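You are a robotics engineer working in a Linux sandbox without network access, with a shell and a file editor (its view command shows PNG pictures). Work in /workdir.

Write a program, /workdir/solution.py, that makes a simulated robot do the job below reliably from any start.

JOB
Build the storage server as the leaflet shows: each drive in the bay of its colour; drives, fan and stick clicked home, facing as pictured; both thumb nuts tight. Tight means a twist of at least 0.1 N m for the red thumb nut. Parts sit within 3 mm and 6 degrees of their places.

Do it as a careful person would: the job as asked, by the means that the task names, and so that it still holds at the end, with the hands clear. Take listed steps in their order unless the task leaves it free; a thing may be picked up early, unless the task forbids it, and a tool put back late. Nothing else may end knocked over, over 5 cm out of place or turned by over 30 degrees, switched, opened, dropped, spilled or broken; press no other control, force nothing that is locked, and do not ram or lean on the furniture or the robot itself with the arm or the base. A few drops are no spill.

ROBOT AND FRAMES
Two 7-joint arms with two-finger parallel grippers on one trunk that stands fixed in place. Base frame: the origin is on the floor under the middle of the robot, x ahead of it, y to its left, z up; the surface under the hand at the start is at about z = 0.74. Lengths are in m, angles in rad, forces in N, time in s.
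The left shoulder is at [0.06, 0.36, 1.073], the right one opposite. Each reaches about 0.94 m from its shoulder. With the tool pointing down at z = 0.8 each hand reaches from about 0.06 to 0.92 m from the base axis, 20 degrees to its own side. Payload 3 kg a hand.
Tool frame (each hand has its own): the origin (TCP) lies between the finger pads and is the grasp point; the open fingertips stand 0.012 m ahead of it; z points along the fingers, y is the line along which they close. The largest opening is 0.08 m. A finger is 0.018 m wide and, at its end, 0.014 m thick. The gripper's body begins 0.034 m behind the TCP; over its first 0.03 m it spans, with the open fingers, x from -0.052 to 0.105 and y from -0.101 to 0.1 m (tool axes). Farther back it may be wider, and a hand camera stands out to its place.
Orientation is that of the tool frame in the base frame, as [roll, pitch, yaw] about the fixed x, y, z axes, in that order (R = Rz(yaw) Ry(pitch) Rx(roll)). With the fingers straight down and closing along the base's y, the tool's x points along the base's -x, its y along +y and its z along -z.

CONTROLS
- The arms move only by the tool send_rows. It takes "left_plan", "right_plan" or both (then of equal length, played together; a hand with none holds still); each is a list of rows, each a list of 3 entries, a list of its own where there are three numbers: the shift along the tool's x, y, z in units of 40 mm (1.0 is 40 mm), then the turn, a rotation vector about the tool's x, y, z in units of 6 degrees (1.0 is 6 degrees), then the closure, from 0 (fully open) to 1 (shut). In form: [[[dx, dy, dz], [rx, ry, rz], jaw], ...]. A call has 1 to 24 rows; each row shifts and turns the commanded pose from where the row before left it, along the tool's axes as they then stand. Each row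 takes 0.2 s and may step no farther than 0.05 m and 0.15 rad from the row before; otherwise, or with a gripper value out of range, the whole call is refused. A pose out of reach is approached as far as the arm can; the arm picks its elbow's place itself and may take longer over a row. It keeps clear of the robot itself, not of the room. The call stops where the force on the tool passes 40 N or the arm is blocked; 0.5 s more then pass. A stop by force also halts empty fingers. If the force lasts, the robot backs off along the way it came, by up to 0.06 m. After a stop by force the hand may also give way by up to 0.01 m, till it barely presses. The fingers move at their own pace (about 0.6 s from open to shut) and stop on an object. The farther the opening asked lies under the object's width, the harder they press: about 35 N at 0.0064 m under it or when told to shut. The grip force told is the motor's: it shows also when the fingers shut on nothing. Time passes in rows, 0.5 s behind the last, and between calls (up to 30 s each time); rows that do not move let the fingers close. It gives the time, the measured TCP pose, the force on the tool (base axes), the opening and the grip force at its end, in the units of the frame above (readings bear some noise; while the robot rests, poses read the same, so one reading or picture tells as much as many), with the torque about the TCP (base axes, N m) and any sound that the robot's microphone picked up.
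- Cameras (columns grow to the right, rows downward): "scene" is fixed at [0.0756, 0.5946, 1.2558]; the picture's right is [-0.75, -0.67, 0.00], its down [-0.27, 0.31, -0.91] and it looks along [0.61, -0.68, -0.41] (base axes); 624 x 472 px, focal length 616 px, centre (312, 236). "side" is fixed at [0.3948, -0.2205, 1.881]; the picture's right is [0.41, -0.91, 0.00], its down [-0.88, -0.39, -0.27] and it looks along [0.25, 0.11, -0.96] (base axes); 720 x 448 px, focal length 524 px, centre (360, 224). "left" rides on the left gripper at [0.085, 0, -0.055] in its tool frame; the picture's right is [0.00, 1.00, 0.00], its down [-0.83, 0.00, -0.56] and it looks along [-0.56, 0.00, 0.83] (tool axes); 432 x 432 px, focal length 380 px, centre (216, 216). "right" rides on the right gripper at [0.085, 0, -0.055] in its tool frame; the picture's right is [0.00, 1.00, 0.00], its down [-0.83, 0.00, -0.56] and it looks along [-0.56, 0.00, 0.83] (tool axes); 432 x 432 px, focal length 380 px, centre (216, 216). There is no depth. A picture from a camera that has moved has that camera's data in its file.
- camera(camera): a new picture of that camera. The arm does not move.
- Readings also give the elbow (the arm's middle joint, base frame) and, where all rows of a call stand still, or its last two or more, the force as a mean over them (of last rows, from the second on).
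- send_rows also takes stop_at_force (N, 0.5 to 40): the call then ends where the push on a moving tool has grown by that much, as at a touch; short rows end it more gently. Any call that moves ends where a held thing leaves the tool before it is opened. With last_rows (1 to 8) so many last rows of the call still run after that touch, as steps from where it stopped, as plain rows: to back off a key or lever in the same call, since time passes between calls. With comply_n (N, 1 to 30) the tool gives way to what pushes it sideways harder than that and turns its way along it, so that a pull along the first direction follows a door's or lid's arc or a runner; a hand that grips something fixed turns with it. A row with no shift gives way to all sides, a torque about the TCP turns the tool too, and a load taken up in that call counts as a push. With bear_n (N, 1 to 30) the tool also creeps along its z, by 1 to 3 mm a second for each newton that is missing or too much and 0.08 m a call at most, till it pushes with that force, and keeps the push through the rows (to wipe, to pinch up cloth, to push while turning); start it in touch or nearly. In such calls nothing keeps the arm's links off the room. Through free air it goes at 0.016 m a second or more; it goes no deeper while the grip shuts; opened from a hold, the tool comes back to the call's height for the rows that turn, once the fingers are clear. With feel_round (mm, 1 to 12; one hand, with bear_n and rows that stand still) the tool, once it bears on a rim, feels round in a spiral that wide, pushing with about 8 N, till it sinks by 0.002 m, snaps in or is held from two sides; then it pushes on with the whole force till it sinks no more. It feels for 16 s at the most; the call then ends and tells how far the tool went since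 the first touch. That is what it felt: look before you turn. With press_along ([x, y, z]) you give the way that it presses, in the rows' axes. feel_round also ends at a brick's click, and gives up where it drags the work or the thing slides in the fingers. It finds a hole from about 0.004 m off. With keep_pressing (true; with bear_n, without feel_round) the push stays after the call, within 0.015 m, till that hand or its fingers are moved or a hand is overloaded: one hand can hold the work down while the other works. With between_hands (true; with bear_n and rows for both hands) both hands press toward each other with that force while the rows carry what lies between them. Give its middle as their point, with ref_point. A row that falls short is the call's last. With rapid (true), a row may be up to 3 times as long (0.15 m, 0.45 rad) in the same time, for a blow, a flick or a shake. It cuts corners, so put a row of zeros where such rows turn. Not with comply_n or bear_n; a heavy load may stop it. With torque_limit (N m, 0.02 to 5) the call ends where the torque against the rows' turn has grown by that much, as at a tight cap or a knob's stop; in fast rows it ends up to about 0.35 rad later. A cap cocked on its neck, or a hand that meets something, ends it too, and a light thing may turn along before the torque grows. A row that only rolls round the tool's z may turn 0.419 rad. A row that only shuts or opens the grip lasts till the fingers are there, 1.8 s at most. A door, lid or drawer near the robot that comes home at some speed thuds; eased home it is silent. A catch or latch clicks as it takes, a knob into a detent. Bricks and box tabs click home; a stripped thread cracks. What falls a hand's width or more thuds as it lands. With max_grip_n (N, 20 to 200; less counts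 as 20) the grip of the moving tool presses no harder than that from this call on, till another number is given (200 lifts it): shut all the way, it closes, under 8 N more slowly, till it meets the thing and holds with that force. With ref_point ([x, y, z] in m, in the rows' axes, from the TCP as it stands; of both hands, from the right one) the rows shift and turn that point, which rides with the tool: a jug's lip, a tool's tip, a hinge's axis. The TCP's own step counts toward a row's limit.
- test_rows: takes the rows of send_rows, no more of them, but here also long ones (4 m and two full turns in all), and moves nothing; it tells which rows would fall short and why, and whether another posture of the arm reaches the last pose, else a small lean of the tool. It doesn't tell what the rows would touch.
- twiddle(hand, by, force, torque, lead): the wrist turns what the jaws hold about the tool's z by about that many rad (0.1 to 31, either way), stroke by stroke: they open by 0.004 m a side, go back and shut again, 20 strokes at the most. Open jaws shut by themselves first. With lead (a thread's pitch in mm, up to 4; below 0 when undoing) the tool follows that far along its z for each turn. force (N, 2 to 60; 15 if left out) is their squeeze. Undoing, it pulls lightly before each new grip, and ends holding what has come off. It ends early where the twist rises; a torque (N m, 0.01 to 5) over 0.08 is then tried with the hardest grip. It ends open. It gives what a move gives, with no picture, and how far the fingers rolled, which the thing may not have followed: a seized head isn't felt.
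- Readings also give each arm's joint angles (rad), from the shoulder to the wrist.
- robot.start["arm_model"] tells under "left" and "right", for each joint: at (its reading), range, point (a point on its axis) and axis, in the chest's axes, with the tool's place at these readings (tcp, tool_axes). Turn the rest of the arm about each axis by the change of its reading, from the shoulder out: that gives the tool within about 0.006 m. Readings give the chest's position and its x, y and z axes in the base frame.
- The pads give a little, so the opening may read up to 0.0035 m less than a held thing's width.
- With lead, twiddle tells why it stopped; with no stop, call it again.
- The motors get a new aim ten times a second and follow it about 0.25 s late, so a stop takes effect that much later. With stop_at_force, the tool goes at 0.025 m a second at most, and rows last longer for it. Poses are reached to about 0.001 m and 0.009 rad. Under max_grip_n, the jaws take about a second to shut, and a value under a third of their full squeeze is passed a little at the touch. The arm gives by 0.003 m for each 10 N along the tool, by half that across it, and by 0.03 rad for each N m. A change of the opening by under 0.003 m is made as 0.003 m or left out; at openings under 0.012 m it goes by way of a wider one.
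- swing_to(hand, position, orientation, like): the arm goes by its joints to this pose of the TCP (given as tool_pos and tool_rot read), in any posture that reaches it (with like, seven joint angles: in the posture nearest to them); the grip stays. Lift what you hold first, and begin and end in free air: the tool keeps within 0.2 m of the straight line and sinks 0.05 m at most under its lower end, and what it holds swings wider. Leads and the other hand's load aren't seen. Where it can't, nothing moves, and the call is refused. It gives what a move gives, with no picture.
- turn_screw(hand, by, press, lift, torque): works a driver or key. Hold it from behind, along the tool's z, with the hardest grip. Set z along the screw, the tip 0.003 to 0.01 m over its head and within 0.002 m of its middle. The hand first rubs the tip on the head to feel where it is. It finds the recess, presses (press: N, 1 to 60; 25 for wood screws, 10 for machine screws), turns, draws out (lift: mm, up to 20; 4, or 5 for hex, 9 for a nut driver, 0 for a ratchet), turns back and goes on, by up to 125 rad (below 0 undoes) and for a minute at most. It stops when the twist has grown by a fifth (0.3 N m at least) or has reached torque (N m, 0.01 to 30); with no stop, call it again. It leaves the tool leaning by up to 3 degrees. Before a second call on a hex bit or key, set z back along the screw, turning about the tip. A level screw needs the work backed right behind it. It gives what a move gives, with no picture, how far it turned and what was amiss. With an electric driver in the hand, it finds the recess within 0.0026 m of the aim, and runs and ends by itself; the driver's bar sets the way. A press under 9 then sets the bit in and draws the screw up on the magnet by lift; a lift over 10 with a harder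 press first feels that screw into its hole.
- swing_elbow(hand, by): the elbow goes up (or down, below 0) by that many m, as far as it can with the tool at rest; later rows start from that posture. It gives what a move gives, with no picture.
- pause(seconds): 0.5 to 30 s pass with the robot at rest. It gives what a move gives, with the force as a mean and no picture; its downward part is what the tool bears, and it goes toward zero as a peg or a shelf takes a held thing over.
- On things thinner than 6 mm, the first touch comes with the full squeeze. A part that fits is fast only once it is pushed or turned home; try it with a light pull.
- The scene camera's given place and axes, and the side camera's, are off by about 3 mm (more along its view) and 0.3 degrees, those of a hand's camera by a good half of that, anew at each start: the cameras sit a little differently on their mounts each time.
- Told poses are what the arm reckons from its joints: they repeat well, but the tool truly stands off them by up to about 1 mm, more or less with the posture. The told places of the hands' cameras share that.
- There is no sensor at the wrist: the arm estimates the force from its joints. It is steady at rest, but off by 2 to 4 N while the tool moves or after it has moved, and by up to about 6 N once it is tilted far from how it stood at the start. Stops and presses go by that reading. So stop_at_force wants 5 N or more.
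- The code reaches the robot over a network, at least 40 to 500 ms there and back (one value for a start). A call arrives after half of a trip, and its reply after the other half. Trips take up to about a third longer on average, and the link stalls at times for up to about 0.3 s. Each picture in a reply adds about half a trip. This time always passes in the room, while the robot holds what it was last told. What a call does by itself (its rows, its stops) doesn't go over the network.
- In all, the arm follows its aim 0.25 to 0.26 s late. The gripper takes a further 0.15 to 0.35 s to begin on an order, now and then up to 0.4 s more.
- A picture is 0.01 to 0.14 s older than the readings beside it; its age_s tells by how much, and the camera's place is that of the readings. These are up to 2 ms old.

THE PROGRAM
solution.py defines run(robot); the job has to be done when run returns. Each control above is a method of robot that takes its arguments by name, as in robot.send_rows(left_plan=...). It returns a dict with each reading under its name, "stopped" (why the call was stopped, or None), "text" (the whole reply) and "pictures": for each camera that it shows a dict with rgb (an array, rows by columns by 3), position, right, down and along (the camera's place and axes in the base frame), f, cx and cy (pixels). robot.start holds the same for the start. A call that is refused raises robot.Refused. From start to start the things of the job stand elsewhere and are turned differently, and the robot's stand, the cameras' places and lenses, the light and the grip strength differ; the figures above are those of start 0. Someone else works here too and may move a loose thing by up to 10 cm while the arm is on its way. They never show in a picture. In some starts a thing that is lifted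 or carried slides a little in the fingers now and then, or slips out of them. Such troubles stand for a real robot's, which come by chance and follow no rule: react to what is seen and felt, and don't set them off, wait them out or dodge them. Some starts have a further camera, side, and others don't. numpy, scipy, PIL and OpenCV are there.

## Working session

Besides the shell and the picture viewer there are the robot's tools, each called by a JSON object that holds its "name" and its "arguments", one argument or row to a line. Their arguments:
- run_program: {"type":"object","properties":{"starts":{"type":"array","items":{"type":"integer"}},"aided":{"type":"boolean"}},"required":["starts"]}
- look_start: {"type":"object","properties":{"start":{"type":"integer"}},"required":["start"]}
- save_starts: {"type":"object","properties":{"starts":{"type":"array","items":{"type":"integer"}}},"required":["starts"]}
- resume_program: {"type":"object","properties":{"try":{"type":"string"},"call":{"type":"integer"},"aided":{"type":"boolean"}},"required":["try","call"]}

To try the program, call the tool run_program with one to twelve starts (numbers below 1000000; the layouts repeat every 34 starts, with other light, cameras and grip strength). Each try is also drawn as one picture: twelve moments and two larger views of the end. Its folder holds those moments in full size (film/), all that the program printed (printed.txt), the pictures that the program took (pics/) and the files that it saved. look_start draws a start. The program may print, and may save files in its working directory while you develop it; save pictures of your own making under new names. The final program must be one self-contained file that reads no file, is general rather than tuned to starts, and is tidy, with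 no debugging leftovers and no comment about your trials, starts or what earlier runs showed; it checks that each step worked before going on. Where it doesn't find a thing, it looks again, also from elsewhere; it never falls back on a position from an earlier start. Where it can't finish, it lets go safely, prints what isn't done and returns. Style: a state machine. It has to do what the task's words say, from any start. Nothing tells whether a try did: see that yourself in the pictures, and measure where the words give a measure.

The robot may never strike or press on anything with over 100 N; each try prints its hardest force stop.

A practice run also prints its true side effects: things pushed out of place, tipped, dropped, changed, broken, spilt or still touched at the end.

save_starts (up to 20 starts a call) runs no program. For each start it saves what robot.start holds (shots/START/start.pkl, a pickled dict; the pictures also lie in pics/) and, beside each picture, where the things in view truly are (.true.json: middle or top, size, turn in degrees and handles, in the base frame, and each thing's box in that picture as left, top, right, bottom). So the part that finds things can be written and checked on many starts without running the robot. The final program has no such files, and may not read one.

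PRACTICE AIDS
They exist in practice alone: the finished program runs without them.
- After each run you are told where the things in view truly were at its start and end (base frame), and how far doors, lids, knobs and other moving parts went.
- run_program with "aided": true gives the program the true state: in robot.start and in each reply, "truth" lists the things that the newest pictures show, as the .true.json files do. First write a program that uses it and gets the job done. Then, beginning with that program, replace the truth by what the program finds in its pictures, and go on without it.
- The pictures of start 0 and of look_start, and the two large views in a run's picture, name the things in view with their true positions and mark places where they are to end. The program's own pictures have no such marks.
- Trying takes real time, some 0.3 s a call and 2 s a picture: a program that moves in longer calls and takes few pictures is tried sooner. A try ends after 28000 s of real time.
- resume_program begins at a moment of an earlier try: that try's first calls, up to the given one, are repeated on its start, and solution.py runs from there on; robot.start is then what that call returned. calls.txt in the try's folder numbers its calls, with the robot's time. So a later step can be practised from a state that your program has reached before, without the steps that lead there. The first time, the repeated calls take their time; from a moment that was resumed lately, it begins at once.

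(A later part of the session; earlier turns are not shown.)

```bash
cd /workdir; sed -n 284,292p src/g_job.py; sed -n 278,365p runs/053_start1132/log.txt | cut -c1-260
```

```text
        if step:
            spins = thing.alike if step.any_way or thing.fallen and thing is self.world.stick else thing.alike[:1]
            goals = [raised(self.world.chassis.pose @ step.seat @ spin, step.short) for spin in spins]

        def carry(starts):
            return planner.carry(thing, starts, goals, step, self.keep_out)

        self.plan = carry([held(thing)] if arm else planner.grasps(thing))
        if self.plan:
   #165 t476 r 2  p[758.6 -82.6  83.9] F[0.  0.6 0.1] gap24.4/43 
   #166 t478 r 8 {'stop_at_force': 25} p[758.1 -82.7  96.2] F[-0.2  1.  -1.7] gap24.4/44 
CARRY fan
   #167 t483 r 24  p[ 729.7 -131.4  116.3] F[ 1.2 -0.9 -0.4] gap24.4/43 
   #168 t489 r 24  p[679.8 -91.  239.5] F[ 0.6  0.5 -0.2] gap24.4/43 
   #169 t490 r 4  p[ 639.9 -110.4  239.1] F[ 0.   1.2 -0.3] gap24.4/43 
   #170 picture right
      gauge fan 0.79  (614.9,-110.2,155.8 h-89.4 l0.0) d[-0.8  0.8 -0.1][ 0.3  0.5 -0.3] 0.1s
      refine chassis 0.38  (615.6,-24.3,1.4 h-89.3 l0.0) d[-0.5  2.8  1.5][ 0.   0.  -0.4] 0.1s
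   #171 t495 r 11 {'stop_at_force': 8} p[ 643.  -111.4  135.3] F[ 0.5  1.  -0.3] gap24.4/43 
   #172 picture right
      gauge fan 0.66  (617.8,-111.1,51.7 h-89.5 l0.0) d[ 0.  -0.2 -0.1][-0.1 -0.  -0.1] 0.1s
      refine chassis 0.48  (614.3,-24.2,1.4 h-89.2 l0.1) d[-0.1 -1.3  0. ][-0.1  0.   0.1] 0.1s
INSERT fan
   #173 t501 r 24 {'stop_at_force': 20} p[ 632.1 -111.1  137.7] F[ 1.1 -0.1 -1. ] gap24.4/43 
   #174 t506 r 24 {'stop_at_force': 20} p[ 632.  -111.9  127.7] F[ 2.2  0.7 -0.3] gap24.4/43 
   #175 t510 r 14 {'stop_at_force': 20} p[ 639.7 -111.1  125.3] F[1.9 0.1 1.1] gap24.4/44 
   #176 t511 r 4 {'stop_at_force': 9} p[ 640.7 -111.4  122.6] F[0.4 0.3 0.9] gap24.4/43 
   #177 t512 r 2  p[ 640.7 -111.3  122.7] F[ 0.8 -1.2  0.7] gap29.0/0 stopped in row 1 (right hand): the force on the tool passed its limit at 40 N (the readings are from after the stop); the commanded pose is now the measured one
   #178 t514 r 9  p[ 640.  -111.9  186.6] F[1.8 0.5 0.5] gap29.3/0 
PRESS fan
   #179 t519 r 17  p[ 616.4 -110.4  188.2] F[1.1 0.6 0.5] gap0.0/32 
   #180 t522 r 7 {'stop_at_force': 8} p[ 615.6 -112.1  138.5] F[0.2 0.5 0.5] gap0.0/32 
   #181 t527 r 24 {'stop_at_force': 34} p[ 616.2 -110.4  120.1] F[0.4 0.6 8.1] gap0.0/32 
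   #182 t530 r 12 {'stop_at_force': 34} p[ 616.2 -110.4  120.1] F[-8.2 -3.3 32.2] gap0.0/32 
   #183 t532 r 10 {'stop_at_force': 40} p[ 617.6 -110.5  120. ] F[ 1.4 -0.1  2.5] gap0.0/4 stopped in row 6 (right hand): the force on the tool passed its limit at 44 N (the readings are from after the stop); the commanded pose is now the measured one
   #184 t534 r 9  p[ 616.6 -110.5  186.4] F[1.  0.7 0.5] gap0.0/0 
CHECK fan
   #185 picture right
      refine chassis 0.67  (613.8,-24.8,0.4 h-89.3 l0.2) d[ 0.6 -0.5 -1. ][-0.  -0.  -0.1] 0.1s
      locate fan True [0.73, 0.3, 0.26, 0.19, 0.32, 0.38, 0.58] (613.6,-111.3,29.0 h-89.0 l0.8) d[-0.5 -1.3  0.7][-0.6  0.3  0.3] 2.1s
PRESS fan
   #186 t537 r 2  p[ 615.6 -112.6  186.7] F[0.8 0.6 0.4] gap0.0/0 
   #187 t540 r 7 {'stop_at_force': 8} p[ 614.8 -111.1  138. ] F[ 0.6 -0.1  0.8] gap0.0/0 
   #188 t546 r 24 {'stop_at_force': 34} p[ 615.8 -112.1  120.4] F[-3.6 -0.6  8.8] gap0.0/0 
   #189 t549 r 12 {'stop_at_force': 34} p[ 616.7 -112.   119.9] F[-9.  -4.9 33.1] gap0.6/3 
   #190 t550 r 10 {'stop_at_force': 40} p[ 618.3 -112.3  120.1] F[0.9 0.8 1.2] gap0.0/0 stopped in row 6 (right hand): the force on the tool passed its limit at 42 N (the readings are from after the stop); the commanded pose is now the measured one
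   #191 t553 r 9  p[ 617.  -112.   186.8] F[ 0.1  0.6 -0.3] gap0.0/0 
CHECK fan
   #192 picture right
      refine chassis 0.67  (613.9,-24.9,0.5 h-89.3 l0.2) d[0.1 0.1 0.2][-0.  0.  0.] 0.1s
      locate fan True [0.71, 0.21, 0.3, 0.2, 0.32, 0.35, 0.54] (614.3,-111.4,29.2 h-89.0 l0.8) d[-0.6 -0.8  0.8][-0.6  0.2  0.3] 2.5s
TROUBLE the fan is not home
RECOVER fan
CHOOSE 
   plan fan seat left cost3.62 tool(577.3,-112.4,107.7 h0.7 l44.2) goal(615.1,-111.9,40.4 h-89.3 l0.2)  1.0s
PICK fan
   #193 t561 r 17  p[ 449.5 -500.4  379.4] F[0.2 0.9 0.4] gap0.0/0 
   #194 t562 r swing_to {'position': [0.4495, -0.5004, 1.1194], 'orientation': [3.14, -0.002, -3.141], 'like': [-0.3466512112861009, -0.44175656800603036, -9.68713638396937e-05, 2.3965251115543538, 0.0008472240943084127, 1.1892552360533042, -0.3472203611834065
   #195 t568 l 24  p[531.8 113.8 260. ] F[ 0.8 -0.5 -1.3] gap29.3/0 
   #196 t571 l 14  p[ 578.  -112.3  190.2] F[-1.6 -0.1 -0.6] gap29.3/0 
   #197 picture left
      locate fan True [0.76, 0.38, 0.42, 0.22, 0.42, 0.18, 0.49] (617.0,-110.1,30.7 h-88.7 l2.9) d[-1.2  2.7  1.5][3.6 0.3 0.4] 2.0s
   #198 t576 l 7 {'stop_at_force': 10} p[ 575.9 -112.   146.6] F[-1.2 -0.9 -0.4] gap29.3/0 
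   #199 picture left
      locate fan True [0.76, 0.36, 0.39, 0.2, 0.31, 0.16, 0.5] (615.9,-111.6,30.4 h-88.8 l2.6) d[ 1.5 -1.2 -0.2][-0.3 -1.  -0.1] 2.1s
   #200 t581 l 6 {'stop_at_force': 10} p[ 575.  -111.5  107.3] F[-1.2 -0.4  1.3] gap29.3/0 
   #201 t582 l 2  p[ 574.9 -111.5  107.4] F[-1.3 -0.5  1.2] gap24.4/44 
   #202 t584 l 8 {'stop_at_force': 9} p[ 575.1 -111.6  119.4] F[-1.  -0.2 -2.1] gap24.4/44 
CARRY fan
   #203 t586 l 6  p[ 577.2 -113.   170.6] F[-1.5 -0.7 -1.8] gap24.4/43 
   #204 picture left
      gauge fan 0.89  (612.2,-112.4,88.6 h-89.5 l2.9) d[-0.2 -1.7 -3.2][-3.2  0.2 -0.1] 0.1s
      refine chassis 0.62  (612.5,-24.4,0.1 h-89.0 l0.1) d[-0.5 -1.5 -0.4][0.2 0.  0.3] 0.2s
   #205 t589 l 7 {'stop_at_force': 8} p[ 575.1 -111.8  129.8] F[-0.9 -1.6 -1.3] gap24.4/44 
   #206 picture left
      gauge fan 0.84  (613.9,-110.9,50.1 h-89.1 l0.0) d[-0.3  0.1  0.1][ 0.2  0.1 -0.1] 0.0s
      refine chassis 0.6  (612.4,-24.7,0.4 h-89.0 l0.1) d[ 0.2 -0.   0.3][ 0.  -0.1 -0.1] 0.1s
INSERT fan
   #207 t595 l 24 {'stop_at_force': 20} p[ 581.8 -111.4  134. ] F[ 0.4 -1.5 -1.5] gap24.4/43 
   #208 t600 l 24 {'stop_at_force': 20} p[ 581.6 -112.1  122.3] F[-4.2  0.2 -2.7] gap24.4/43 
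   #209 t604 l 14 {'stop_at_force': 20} p[ 575.2 -112.3  118.8] F[-1.2 -1.1 -2.6] gap24.4/44 
   #210 t605 l 3 {'stop_at_force': 9} p[ 573.8 -112.4  117.6] F[ 0.3 -0.3 -1.3] gap24.4/43 
   #211 t606 l 2  p[ 573.8 -112.4  117.7] F[-0.7 -1.  -1.3] gap29.3/0 
   #212 t608 l 9  p[ 573.2 -111.7  189.3] F[-0.2 -1.5 -1.9] gap29.3/0 
PRESS fan
   #213 t614 l 24  p[497.4 258.2 305. ] F[-1.5 -2.3 -1.9] gap29.3/0 
   #214 t618 l 15  p[447.8 499.6 379.5] F[ 1.6 -0.7 -0.3] gap29.3/0 
   #215 t621 r 16  p[ 614.8 -111.8  187.8] F[-1.1 -0.3 -0.5] gap0.0/0 
   #216 t624 r 7 {'stop_at_force': 8} p[ 613.4 -111.3  138.3] F[0.  0.2 0.5] gap0.0/0 
   #217 t630 r 24 {'stop_at_force': 34} p[ 614.3 -112.4  120.3] F[-3.1 -1.4  8.9] gap0.3/0 
   #218 t633 r 12 {'stop_at_force': 34} p[ 614.3 -112.4  120.3] F[-12.3  -6.   33.8] gap0.3/1 
   #219 t634 r 10 {'stop_at_force': 40} p[ 614.4 -112.   120.3] F[0.  1.3 1.1] gap0.0/0 stopped in row 3 (right hand): the force on the tool passed its limit at 40 N (the readings are from after the stop); the commanded pose is now the measured one
   #220 t636 r 9  p[ 614.6 -112.1  186.7] F[-1.1  0.9 -0.1] gap0.0/0 
CHECK fan
   #221 picture right
      refine chassis 0.66  (613.9,-25.2,0.6 h-89.3 l0.1) d[0.6 1.5 0.2][-0.1  0.  -0.3] 0.1s
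      locate fan True [0.71, 0.27, 0.23, 0.34, 0.32, 0.35, 0.48] (614.8,-111.8,28.8 h-89.4 l0.3) d[-0.5 -0.2  0.2][-0.1  0.2 -0.1] 2.7s
```

```bash
cd /workdir; cat src/b_arm.py; cat src/z_dev.py
```

```text
# ---------------------------------------------------------------- the arms

class Trouble(Exception):
    """A step did not work out."""


DOWN = turn(y=np.pi)
CAMERA = shift(0.085, 0, -0.055) @ frame(rotation=np.transpose([[0, 1, 0], [-0.8267, 0, -0.5627], [-0.5627, 0, 0.8267]]))
FULL_OPENING = 0.08
FINGERTIP = 0.012
WRIST = (0, 0, -0.207)
OUT_OF_REACH = "out of reach"


def finger_boxes(opening):
    inner = opening / 2 / MM
    steps = ((9.3, 14.5, -6, 12), (9.5, 17.3, -9, -6), (10, 19.7, -13, -9), (10, 22.6, -18, -13), (10.5, 26.5, -34, -18))
    return Boxes.spanning([[(-half, half), (sign * inner, sign * (inner + thick)), (back, front)]
                           for sign in (-1, 1) for half, thick, back, front in steps])


PALM = Boxes.spanning([[(-22, 22), (-103, 103), (-50, -34)], [(-31, 31), (-103, 103), (-110, -50)],
                       [(-52, -30), (-16, 16), (-83, -45)], [(78, 108), (-16, 16), (-85, -48)],
                       [(30, 90), (-16, 16), (-100, -68)], [(-44, 44), (-44, 44), (-290, -110)]])


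def rod(start, end, radius):
    along = unit(end - start)
    across = unit(np.cross(along, UP + 1e-3))
    axes = np.transpose([along, across, np.cross(along, across)])
    return Boxes((start + end) / 2, axes, [np.linalg.norm(end - start) / 2 + radius, radius, radius])


class Chain:
    """Kinematics of one arm, for many poses at once."""

    def __init__(self, model, chest, side):
        self.rest = np.array(model["at"])
        self.low, self.high = np.transpose(model["range"]) + [[0.08], [-0.08]]
        self.low[3] = 0.75
        self.points = place(chest, model["point"])
        self.axes = unit(np.array(model["axis"])) @ chest[:3, :3].T
        self.tool = chest @ frame(model["tcp"], Rotation.from_matrix(np.transpose(model["tool_axes"])).as_matrix())
        self.sign = 1 if side == "right" else -1

    def forward(self, joints):
        """Tool poses, joint points and joint axes."""
        moved = np.tile(np.eye(4), (len(joints), 1, 1))
        points, axes = [], []
        for point, axis, angle in zip(self.points, self.axes, (joints - self.rest).T):
            points.append(moved[:, :3, :3] @ point + moved[:, :3, 3])
            axes.append(moved[:, :3, :3] @ axis)
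            step = np.tile(np.eye(4), (len(joints), 1, 1))
            step[:, :3, :3] = Rotation.from_rotvec(angle[:, None] * axis).as_matrix()
            step[:, :3, 3] = point - step[:, :3, :3] @ point
            moved = moved @ step
        return moved @ self.tool, np.stack(points, 1), np.stack(axes, 1)

    def bearing(self, pose):
        wrist = place(pose, WRIST) - self.points[0]
        return np.arctan2(wrist[1], wrist[0])

    def split(self, pose):
        """Position, lean from straight down, and spin counted within the last joint's range."""
        axis = np.cross(-UP, pose[:3, 2])
        lean = unit(axis) * np.arctan2(np.linalg.norm(axis), -pose[2, 2])
        middle = self.bearing(pose) + self.sign * np.pi / 4
        spin = middle + wrapped(heading(turn(*-lean) @ pose @ DOWN) - middle)
        return np.r_[pose[:3, 3], lean[:2], spin]

    @staticmethod
    def merge(parts):
        return shift(*parts[:3]) @ turn(*parts[3:5]) @ turn(z=parts[5]) @ DOWN

    def span(self, start, goal):
        """The parts of both poses, such that the tool turns from one to the other the way round that the wrist can."""
        first, last = self.split(start), self.split(goal)
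        if apart(start, goal)[1] < 0.3:
            last[5] = first[5] + wrapped(last[5] - first[5])
        return first, last

    def turning(self, start, goal):
        change = np.subtract(*self.span(start, goal))
        return np.linalg.norm(change[3:5]) + abs(change[5])

    def between(self, start, goal, step):
        """Poses from start to goal, no farther apart than the step."""
        count = int(max(apart(start, goal)[0] / step, self.turning(start, goal) / min(3.5 * step, 0.14))) + 1
        return [self.merge(parts) for parts in np.linspace(*self.span(start, goal), count + 1)[1:]]

    def solve(self, poses):
        """Joint angles with the elbow up, and a strain that is infinite for poses out of reach."""
        goals = np.array(poses)
        bearing = np.array([self.bearing(pose) for pose in poses])
        spin = np.array([self.split(pose)[5] for pose in poses])
        joints = np.tile([0, 0.4, 0, 1.6, 0, 1.0, 0], (len(goals), 1))
        joints[:, 0], joints[:, 6] = self.sign * bearing, self.sign * (bearing - spin)
        for gain in [0.3] * 14 + [0.0] * 6:
            joints = np.clip(joints, self.low, self.high)
            tools, points, axes = self.forward(joints)
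            error = np.c_[goals[:, :3, 3] - tools[:, :3, 3],
                          0.2 * Rotation.from_matrix(goals[:, :3, :3] @ tools[:, :3, :3].transpose(0, 2, 1)).as_rotvec()]
            slope = np.concatenate([np.cross(axes, tools[:, None, :3, 3] - points), 0.2 * axes], axis=2)
            pull = -gain * joints * [0, 0, 1, 0, 0.3, 0, 0]
            rest = error - np.einsum("njk,nj->nk", slope, pull)
            solved = np.linalg.solve(slope.transpose(0, 2, 1) @ slope + 2e-4 * np.eye(6), rest[..., None])
            joints = joints + np.clip(pull + (slope @ solved)[..., 0], -0.4, 0.4)
        room = np.minimum(joints - self.low, self.high - joints)
        strain = np.exp(-np.maximum(room, 0) / 0.25).sum(1)
        return joints, np.where(np.linalg.norm(error, axis=1) < 1.5 * MM, strain, np.inf)

    def links(self, joints):
        """Boxes round the upper arm, forearm and wrist, for each set of joint angles."""
        tools, points, _ = self.forward(joints)
        return [Boxes.joined([rod(p[1], p[3], 0.065), rod(p[3], p[4], 0.055), rod(p[4], place(tool, WRIST), 0.045)])
                for tool, p in zip(tools, points)]

    def wrist_gaps(self, joints, obstacles):
        """How far the wrist and the fork on its inner side stay from the obstacles."""
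        _, points, axes = self.forward(joints)
        inward, back = self.sign * axes[:, 5], unit(points[:, 3] - points[:, 4])
        balls = ((-0.01, 0, 0.052), (0.04, 0, 0.052), (0.085, 0, 0.046), (0.08, 0.07, 0.046), (0.06, 0.13, 0.05), (0.01, 0.19, 0.06))
        return np.min([obstacles.distance(points[:, 4] + aside * inward + behind * back) - radius for aside, behind, radius in balls], 0)


class Link:
    """The robot and its newest readings."""

    def __init__(self, robot):
        self.robot = robot
        self.readings = dict(robot.start)
        self.clicked = False

    def call(self, control, **arguments):
        try:
            reply = getattr(self.robot, control)(**arguments)
        except self.robot.Refused as refusal:
            raise Trouble(f"{control} was refused: {refusal}") from refusal
        self.readings.update(reply)
        self.clicked |= "snap" in reply["text"]
        return reply


class Arm:
    """One arm: its readings, its room in space and its plain moves."""

    def __init__(self, link, side):
        self.link, self.side = link, side
        start = link.readings
        chest = frame(start["chest position"], np.transpose(start["chest axes"]))
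        self.chain = Chain(start["arm_model"][side], chest, side)
        self.opening = min(self.gap, FULL_OPENING)
        self.camera_offset = None
        self.exact = None
        self.width = 0.0
        self.way_out = UP

    def reading(self, name):
        return np.array(self.link.readings[f"{self.side}_{name}"], float)

    @property
    def pose(self):
        """The tool's pose: as the newest picture tells it, which is the finer measure, until the arm moves."""
        if self.exact is not None:
            return self.exact
        return frame(self.reading("tool_pos"), Rotation.from_euler("xyz", self.reading("tool_rot")).as_matrix())

    @property
    def gap(self):
        return float(self.reading("finger_gap"))

    @property
    def empty(self):
        """Whether the jaws have shut farther than the thing that they held would let them."""
        return self.gap < max(self.width - 4 * MM, 0.4 * self.width)

    @property
    def wandered(self):
        """How far the upper arm has rolled away from the posture with the elbow up, for which paths are planned."""
        return abs(self.reading("joint angles")[2] - self.chain.solve([self.pose])[0][0, 2])

    def hand(self, opening=None):
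        """Boxes round the hand, in the tool frame."""
        return Boxes.joined([PALM, finger_boxes(self.gap if opening is None else opening)])

    def body(self):
        return Boxes.joined([self.hand().at(self.pose), *self.chain.links(self.reading("joint angles")[None])])

    def send(self, steps, **options):
        """Sends steps given in the tool frame, and returns the reply."""
        closure = float(np.clip(1 - self.opening / FULL_OPENING, 0, 1))
        rows = [[(step[:3] / 0.04).tolist(), (step[3:] / (6 * DEG)).tolist(), closure] for step in map(untwist, steps)]
        self.exact = None
        return self.link.call("send_rows", **{f"{self.side}_plan": rows}, **options)

    def follow(self, poses, **options):
        """Runs through the poses, and returns why it was stopped, if it was."""
        steps = [inverse(a) @ b for a, b in zip([self.pose, *poses], poses)]
        for first in range(0, len(steps), 24):
            stopped = self.send(steps[first:first + 24], **options)["stopped"]
            if stopped:
                return stopped
            if apart(self.pose, poses[:first + 24][-1])[0] > 0.02:
                return OUT_OF_REACH
        return None

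    def creep(self, corners, force):
        """Goes slowly from corner to corner, and stops where the push grows by this force."""
        corners = [self.pose, *corners]
        return self.follow([pose for a, b in zip(corners, corners[1:]) for pose in self.chain.between(a, b, 2 * MM) + [b]], stop_at_force=force)

    def straighten(self):
        """Swings into the posture with the elbow up. The hand must be in free air."""
        position, orientation, like = self.reading("tool_pos"), self.reading("tool_rot"), self.chain.solve([self.pose])[0][0]
        self.exact = None
        self.link.call("swing_to", hand=self.side, position=position.tolist(), orientation=orientation.tolist(), like=like.tolist())

    def set_opening(self, opening, **options):
        self.opening = opening
        return self.send([np.eye(4)] * 2, **options)


# ================================================================ development hooks (not part of the final program)
import pickle, time, re, traceback
np.set_printoptions(precision=1, suppress=True, linewidth=200)
_log = None
_B = None
_n = [0]; _n0 = [0]; _t0 = time.time()
def log(*a):
    _log.write(' '.join(map(str, a)) + '\n'); _log.flush()
def _p(T):
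    return f"({T[0,3]*1000:.1f},{T[1,3]*1000:.1f},{(T[2,3]-BENCH_Z)*1000:.1f} h{heading(T)/DEG:.1f} l{np.arccos(np.clip(abs(T[2,2]),0,1))/DEG:.1f})"
def _d(A, B):
    s = untwist(inverse(A) @ B); return f"{s[:3]*1000}{s[3:]/DEG}"
class _Cap(BaseException): pass
_call = Link.call
def _c(self, control, **k):
    if _n[0] - _n0[0] > CAP or time.time() - _t0 > 7000: raise _Cap('development cap')
    r = _call(self, control, **k); _n[0] += 1
    side = k.get('hand') or k.get('camera') or ('left' if 'left_plan' in k else 'right')
    extra = ' | '.join(l for l in r['text'].split('\n') if l.strip() and 'mean force' not in l and 'stops so far' not in l and not re.match(r'(t|left_\w+|right_\w+|\w+ angles|chest \w+|truth|\w+ joints allow.*?):', l))
    if control != 'camera':
        opt = {a: b for a, b in k.items() if 'plan' not in a and a != 'hand'}
        n = len(k.get(side + '_plan', ()))
        P = np.array(r[side + '_tool_pos']) * 1000 - [0, 0, 740]
        log(f"   #{_n[0]} t{r['t']:.0f} {side[0]} {control if control!='send_rows' else n} {opt or ''} p{P} F{np.array(r[side+'_force'])} gap{r[side+'_finger_gap']*1000:.1f}/{r[side+'_finger_force']:.0f}", extra[:400])
    else:
        self.pic = r['pictures'][side]
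    if 'truth' in r: self.truth = r['truth']
    return r
Link.call = _c
_pic = World.picture
def _picture(self, arm):
    v = _pic(self, arm); v.n = _n[0]
    pickle.dump(dict(pic=self.link.pic, camera=v.camera, blockers=(v.blockers.centre, v.blockers.axes, v.blockers.half), tool=arm.pose, side=arm.side, gap=arm.gap,
                     things=[(t.name, t.pose, t.lost) for t in self.things], truth=getattr(self.link, 'truth', None)), open(f'v{_n[0]:03d}.pkl', 'wb'))
    log(f"   #{_n[0]} picture {arm.side}")
    return v
World.picture = _picture
_bf = best_fit
def best_fit(shape, guesses, *a, **k):
    p, m = _bf(shape, guesses, *a, **k); _marks.append(round(m, 2)); return p, m
_marks = []
def _wrap(name):
    f = getattr(World, name)
    def g(self, thing, views, *a, **k):
        before = thing.pose; _marks.clear(); t = time.time(); r = f(self, thing, views, *a, **k)
        log(f"      {name} {thing.name} {r if isinstance(r,bool) else round(r,2)} {_marks or ''} {_p(thing.pose)} d{_d(before, thing.pose) if apart(before,thing.pose)[0]<0.3 else ''} {time.time()-t:.1f}s")
        return r
    setattr(World, name, g)
for _name in ('locate', 'refine', 'gauge'): _wrap(_name)
def _state(s):
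    f = getattr(Build, s)
    def g(self):
        log(f"{s.upper()} {self.thing.name if self.thing and s not in ('choose','survey','slide') else ''}"); t = time.time()
        if STOP and STOP(self, s): return State.DONE
        if s == 'choose':
            pickle.dump(dict(things=[(t.local, t.lost, None if t.carrier is None else getattr(t.carrier, 'side', 'chassis')) for t in self.world.things],
                             fallen=[(t.fallen, t.origin) for t in self.world.things], done=[x.done for x in self.steps], aligned=self.aligned, arms=[(a.camera_offset, a.opening, a.width) for a in self.world.arms],
                             model=self.link.readings['arm_model'], readings={k: v for k, v in self.link.readings.items() if k not in ('pictures','truth')}, thing=self.thing and self.world.things.index(self.thing)), open(f's{_n[0]:03d}.pkl', 'wb'))
        try: r = f(self)
        except Trouble as e:
            log('TROUBLE', e); raise
        except Exception:
            log('BUG', traceback.format_exc()); raise
        if s == 'choose' and r in (State.PICK, State.CARRY, State.HAND_OVER):
            c = self.plan
            log(f"   plan {self.thing.name} {'seat' if c.final else 'relay'} {c.first.arm.side} cost{c.first.cost:.2f} tool{_p(self.thing.pose@c.first.grip.pose)} goal{c.goal is not None and _p(c.goal)}", f"via {_p(c.meeting)} tool{_p(c.meeting@c.second.grip.pose)}" if c.second else '', f'{time.time()-t:.1f}s')
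        return r
    setattr(Build, s, g)
for _s in State:
    if hasattr(Build, _s.name.lower()): _state(_s.name.lower())
def run(robot):
    global _log, _B
    _log = open('log.txt', 'w'); t = time.time()
    saved = pickle.loads(RESUME) if RESUME else None
    if saved and 'arm_model' not in robot.start: robot.start['arm_model'] = saved['model']
    _B = b = Build(robot)
    if saved:
        _n0[0] = _n[0] = saved['n']; w = b.world
        for th, (local, lost, car) in zip(w.things, saved['things']):
            th.local, th.lost, th.carrier = local, lost, {None: None, 'chassis': w.chassis, 'left': w.arms[0], 'right': w.arms[1]}[car]
        for th, f in zip(w.things, saved.get('fallen', ())): th.fallen, th.origin = f
        for x, d in zip(b.steps, saved['done']): x.done = d
        if b.steps[8].done: w.merge_lid()
        for a, (o, op, wd) in zip(w.arms, saved['arms']): a.camera_offset, a.opening, a.width = o, op, wd
        b.aligned = saved['aligned']; b.thing = None if saved['thing'] is None else w.things[saved['thing']]
        _sv = Build.survey
        def once(self):
            Build.survey = _sv; return State.CHOOSE
        Build.survey = once
    try: b.run()
    except (Exception, _Cap):
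        log(traceback.format_exc()); print(traceback.format_exc()[-600:])
    log(f"END done={sum(x.done for x in b.steps)} real {time.time()-t:.0f}s cpu {time.process_time():.0f}s sim {b.link.readings['t']:.0f}s")
```

```bash
cd /workdir; cat src/d_shapes.py; sed -n 20,34p runs/053_start1132/log.txt | cut -c1-200; ls runs/053_start1132 | head -30
```

```text
# ---------------------------------------------------------------- the things

def finger_shape(opening):
    """The edges of both fingers that the hand's own camera sees."""
    lines = [((9, 1.5, 9.2), (9, 14, 9.2)), ((9, 9.3, -6.1), (9, 9.3, 9.2)), ((9, 14.35, -6.1), (9, 14.35, 9.2)),
             ((9, 0, -6.1), (9, 9, -6.1)), ((9, 8.2, -6.1), (-8.4, 8.2, -6.1)), ((-8.4, 0, -6.1), (-8.4, 8, -6.1)),
             ((9, -0.1, -6.1), (9, -0.1, 0.5)), ((9, -0.1, -6.1), (2.5, -0.1, -6.1)),
             ((-8.4, -0.1, -6.1), (-2.5, -0.1, -6.1)), ((9, 16.2, -7), (10, 22.6, -18))]
    shape = Shape()
    for ends, sign in itertools.product(lines, (-1, 1)):
        shape.line(*(np.add(ends, [0, opening / 2 / MM, 0]) * [1, sign, 1]), (0.7, 0, -0.7), "any")
    return shape


DECK = 28
BAYS = {"blue": 48, "green": 16, "yellow": -16, "red": -48}
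GROOVE_Y, FAN_X, FILTER_X, POST_X, PORT = 53, 87, -85, 117, (85, -79)
POST_TOP, STUD_TOP, LID_THICKNESS = 131.8, 144, 4.4
CHASSIS_BASE = Boxes.spanning([(-129, 129), (-93, 65), (0, DECK)])
SERVER = Boxes.spanning([[(-129, 129), (-58, 58), (0, 150)], [(-45, 45), (-8, 8), (150, 161)]])


def chassis_shape():
    shape = Shape("green")
    shape.box((-130, 130), (-94.2, 65.9), (0, DECK), "light", trim=9)
    for colour, x in BAYS.items():
        shape.pocket(x, 0, (11.1, 38.6), (DECK, 62), 3.3, colour, colour)
    for sign in (-1, 1):
        shape.pocket(0, sign * GROOVE_Y, (103.4, 4.8), (DECK, 44), 2.2, "dark", "dark")
        shape.cylinder(sign * POST_X, 0, (DECK, POST_TOP), 5.4, "light")
        shape.cylinder(sign * POST_X, 0, (POST_TOP, STUD_TOP), 2.4, "light")
    shape.pocket(FAN_X, 0, (15.9, 43.5), (DECK, 44), 3, "dark", "any")
    shape.pocket(FILTER_X, 0, (6.3, 43.5), (DECK, 46), 2.6, "dark", "dark")
    shape.pocket(*PORT, (9.4, 5.65), (DECK, 37), 3.1, "any", "any")
    return shape


def drive_shape(colour):
    """The body with its connector, its tape, its label and its board."""
    shape = Shape(colour, 0.7 * DEG)
    shape.box((-7.5, 7.5), (-35, 35), (10, 100), "light")
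    shape.spots = shape.spots[(shape.spots[:, 3] > -0.5) | (shape.spots[:, 2] > 52 * MM)]
    shape.box((-5.8, 5.8), (-34.5, 34.5), (0, 10), "any")
    shape.box((-7.7, 7.7), (-35.2, -5.3), (86, 100.2), colour)
    shape.face([(0, 7.7), (-29, 29), (31, 82)], 0, 1, "any")
    shape.line((7.7, -29, 72), (7.7, 29, 72), X, colour)
    shape.add_spots(np.linspace((7.7, -26, 77), (7.7, 26, 77), 6), X, colour)
    shape.face([(-7.7, 0), (-30, 30), (11, 50)], 0, -1, "any")
    return shape


def fan_shape():
    shape = Shape("dark", 3 * DEG)
    shape.box((-12.5, 12.5), (-40, 40), (0, 80), "dark")
    shape.spots = shape.spots[shape.spots[:, 3] < 0.5]
    shape.add_spots(np.array([(12.5, y * a, 40 + z * b) for y, z in ((38, 29), (29, 38), (31, 31))
                              for a, b in itertools.product((-1, 1), repeat=2)]), (1, 0, 0), "dark")
    shape.disc((12.8, 0, 40), 13.9, "light", axis=0)
    shape.disc((-12.8, 0, 40), 13.9, "dark", axis=0, sign=-1)
    for x, y, z in itertools.product((-1, 1), repeat=3):
        shape.disc((12.8 * x, 35.6 * y, 40 + 35.6 * z), 3, "any", axis=0, sign=x)
    return shape


def blade_match(pose, views, others):
    """How well the fan's seven blades stand as they should in this pose. They alone tell which edge is its top."""
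    radius, angle = (grid.ravel() for grid in np.meshgrid(np.arange(18, 36) * MM, np.arange(84) * 2 * np.pi / 84))
    points = place(pose, np.c_[np.full(len(angle), 6 * MM), radius * np.cos(angle), 0.04 + radius * np.sin(angle)])
    match = 0.0
    for view in views:
        seen = view.shows(points, pose[:3, 0], others)
        if unit(view.eye - points.mean(0)) @ pose[:3, 0] > 0.75 and seen.mean() > 0.8:
            light = np.log(sample(view.root, view.project(points[seen])[0]).mean(1))
            match += (light - light.mean()) @ np.cos(7 * angle[seen] - 45 * DEG)
    return match


def filter_shape():
    shape = Shape("orange", 1 * DEG)
    shape.box((-3, 3), (-40, 40), (0, 96), "orange")
    shape.spots = shape.spots[np.abs(shape.spots[:, 3]) < 0.5]
    for sign in (-1, 1):
        shape.face([(-3, 3), (-33.7, 33.7), (7, 79)], 0, sign, "dark")
        shape.add_spots(np.array([(3 * sign, y, 88) for y in (-30, -10, 10, 30)]), (sign, 0, 0), "orange")
    return shape


def panel_shape():
    shape = Shape(lean=1.2 * DEG)
    shape.box((-100, 100), (-1.5, 1.5), (0, 102), "any", clear=True)
    return shape


def lid_shape(shape, z=0):
    """Adds the lid, with its handle, holes and vents, to a shape at this height."""
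    top = z + LID_THICKNESS
    shape.box((-128.6, 128.6), (-58, 58), (z, top), "grey")
    shape.box((-45.4, 45.4), (-8.1, 8.1), (top + 12, top + 24), "light", bevel=1.7)
    for sign in (-1, 1):
        shape.box(sorted((33 * sign, 45.4 * sign)), (-8.1, 8.1), (top, top + 12), "light")
        shape.disc((POST_X * sign, 0, top), 2.8, "any")
        for y in (24, 32, 40, 48):
            shape.face([(-80, 80), (sign * y - 1.5, sign * y + 1.5), (z, top + 0.1)], 2, 1, "any")
    return shape


def server_shape():
    """The chassis under its lid. Glare on the panels hides what is between them."""
    shape = lid_shape(chassis_shape(), POST_TOP)
    shape.block([(-100, 100), (-GROOVE_Y, GROOVE_Y), (DECK, 130)])
    return shape


def nut_shape():
    shape = Shape("red")
    shape.cylinder(0, 0, (0, 13.2), 8.58, "red")
    shape.block(((-7, 7), (-7, 7), (13.2, 15)), None)
    shape.disc((0, 0, 15), 7.15, "red")
    shape.disc((0, 0, 0), 2.6, "any", sign=-1)
    for angle in np.arange(0, 360, 30) * DEG:
        outward = np.array([np.cos(angle), np.sin(angle), 0])
        shape.add_spots(8.8 * outward + np.outer([3, 10.5], UP), outward, "red")
    return shape


def hole_match(pose, views, others):
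    """How well a nut's ends look as they should in this pose: the open one dark in its middle, the capped one plain."""
    circle = np.array([[np.cos(angle), np.sin(angle), 0] for angle in np.arange(8) * np.pi / 4])
    match = 0.0
    for view, (z, sign) in itertools.product(views, ((0, -1), (15, 1))):
        points, normal = place(pose, (np.r_[circle, 5 * circle] + z * UP) * MM), sign * pose[:3, 2]
        if unit(view.eye - points[0]) @ normal > 0.3 and view.shows(points, normal, others).all():
            light = sample(view.root, view.project(points)[0])[:, 0]
            match += sign * (light[:8].min() / np.median(light[8:]) - 0.9)
    return match


def stick_shape():
    shape = Shape("purple", 1.5 * DEG)
    shape.box((-6, 6), (-2.25, 2.25), (0, 12), "dull")
    shape.spots = shape.spots[:0]
    shape.box((-9, 9), (-4.5, 4.5), (12, 42), "purple", bevel=1.7)
    return shape


PANEL_SLOTS = (-24.4, 24.4)


def rack_shape():
    shape = Shape()
    shape.box((-100, 95), (-50, 171), (0, 4), "light")
    for x in (-70.5, -23.5, 23.5, 70.5):
        shape.pocket(x, 0, (11.1, 38.6), (4, 24), 2.8, "any", "any")
    shape.pocket(-10.5, 115, (6.5, 43.5), (4, 22), 2.8, "any", "any")
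    shape.pocket(54.5, 115, (15.9, 43.5), (4, 16), 2.8, "any", "any")
    shape.pocket(-70.5, 100, (9.4, 5.65), (4, 12), 2.8, "any", "any")
    return shape


def panel_rack_shape():
    shape = Shape()
    shape.box((-120.3, 120.3), (-50, 50), (0, 3), "light")
    for y in PANEL_SLOTS:
        shape.pocket(0, y, (103.8, 4.9), (3, 20), 3.2, "any", "any")
    return shape


def leaflet_shape():
    """The leaning face, with its bottom edge along x, and the room behind it."""
    shape = Shape()
    depth, height = 170, 265
    normal = unit(np.array([0, -height, depth]))
    shape.quad([(-210, 0, 3), (210, 0, 3), (210, depth, height), (-210, depth, height)], normal, "beige")
    shape.add_spots(np.linspace((-200, 8, 17), (200, 8, 17), 20), UP, "beige")
    lean = turn(x=-np.arctan2(depth, height))
    shape.solid = shape.opaque = Boxes.spanning([(-210, 210), (0.5, 120), (-60, np.hypot(depth, height))]).at(lean)
    return shape


BENCH_HALF_WIDTH, BENCH_DEPTH = 520, 600


def bench_shape():
    """The top, with its near edge along x."""
    shape = Shape()
    shape.face([(-BENCH_HALF_WIDTH, BENCH_HALF_WIDTH), (0, BENCH_DEPTH), (0, 0)], 2, 1, "any")
    shape.edges, shape.spots = shape.edges[shape.edges[:, 1] < 0.4], shape.spots[shape.spots[:, 1] < 0.25]
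    shape.solid = Boxes.spanning([(-BENCH_HALF_WIDTH, BENCH_HALF_WIDTH), (0, BENCH_DEPTH), (-60, 0)])
    return shape


BEYOND_BENCH = Boxes.spanning([[(-1500, 1500), (-900, 3), (-1, 8)], [(BENCH_HALF_WIDTH, 1500), (-900, 900), (-1, 30)],
                               [(-1500, -BENCH_HALF_WIDTH), (-900, 900), (-1, 30)]])
      locate blue drive True [0.0, 0.67] (609.7,262.0,4.5 h-89.9 l2.1) d 2.0s
      locate green drive True [0.0, 0.67] (609.3,166.2,4.2 h-90.2 l1.0) d 3.2s
      locate yellow drive True [0.0, 0.71] (609.4,305.5,4.2 h-89.6 l0.3) d 3.9s
      locate red drive True [0.0, 0.66] (608.8,213.8,4.2 h-90.2 l1.4) d 4.8s
      locate dust filter True [0.0, 0.62] (724.8,244.9,4.4 h-90.0 l0.8) d 3.9s
      locate boot stick True [0.0, 0.4] (710.4,305.5,4.1 h-97.0 l1.3) d 3.7s
      locate rack True [0.0, 0.69] (609.2,235.4,0.1 h-90.1 l0.0) d 6.6s
      refine panel rack 0.69  (610.5,-319.9,0.4 h-89.7 l0.2) d[-0.1  0.   0.2][0.  0.1 0. ] 1.1s
      locate side panel True  (586.1,-320.0,4.4 h-89.7 l0.2) d 1.9s
      refine panel rack 0.69  (610.5,-319.8,0.6 h-89.7 l0.3) d[-0.   0.   0.2][ 0.   0.1 -0. ] 1.0s
      locate side panel True  (634.9,-319.7,4.6 h-89.7 l0.3) d 1.5s
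      locate fan True [0.0, 0.75] (846.3,358.4,12.7 h-149.1 l89.7) d 2.2s
      locate thumb nut True [0.0, 0.82, 0.58, 0.55, 0.51, 0.55, 0.53, 0.56, 0.57, 0.54, 0.54, 0.53, 0.53, 0.59, 0.64] (528.8,215.0,0.0 h-90.0 l0.0) d 19.1s
      locate thumb nut True [0.0, 0.74, 0.57, 0.55, 0.49, 0.52, 0.53, 0.52, 0.56, 0.59, 0.56, 0.47, 0.52, 0.56, 0.57] (623.9,-27.7,0.0 h-90.0 l0.0) d 20.5s
CHOOSE 
calls.txt
film
film.png
log.txt
pics
printed.txt
s013.pkl
s029.pkl
s040.pkl
s060.pkl
s083.pkl
s108.pkl
s126.pkl
s149.pkl
s158.pkl
s192.pkl
s228.pkl
s264.pkl
s300.pkl
s336.pkl
s372.pkl
solution.py
v004.pkl
v006.pkl
v011.pkl
v013.pkl
v015.pkl
v017.pkl
v023.pkl
v025.pkl
```

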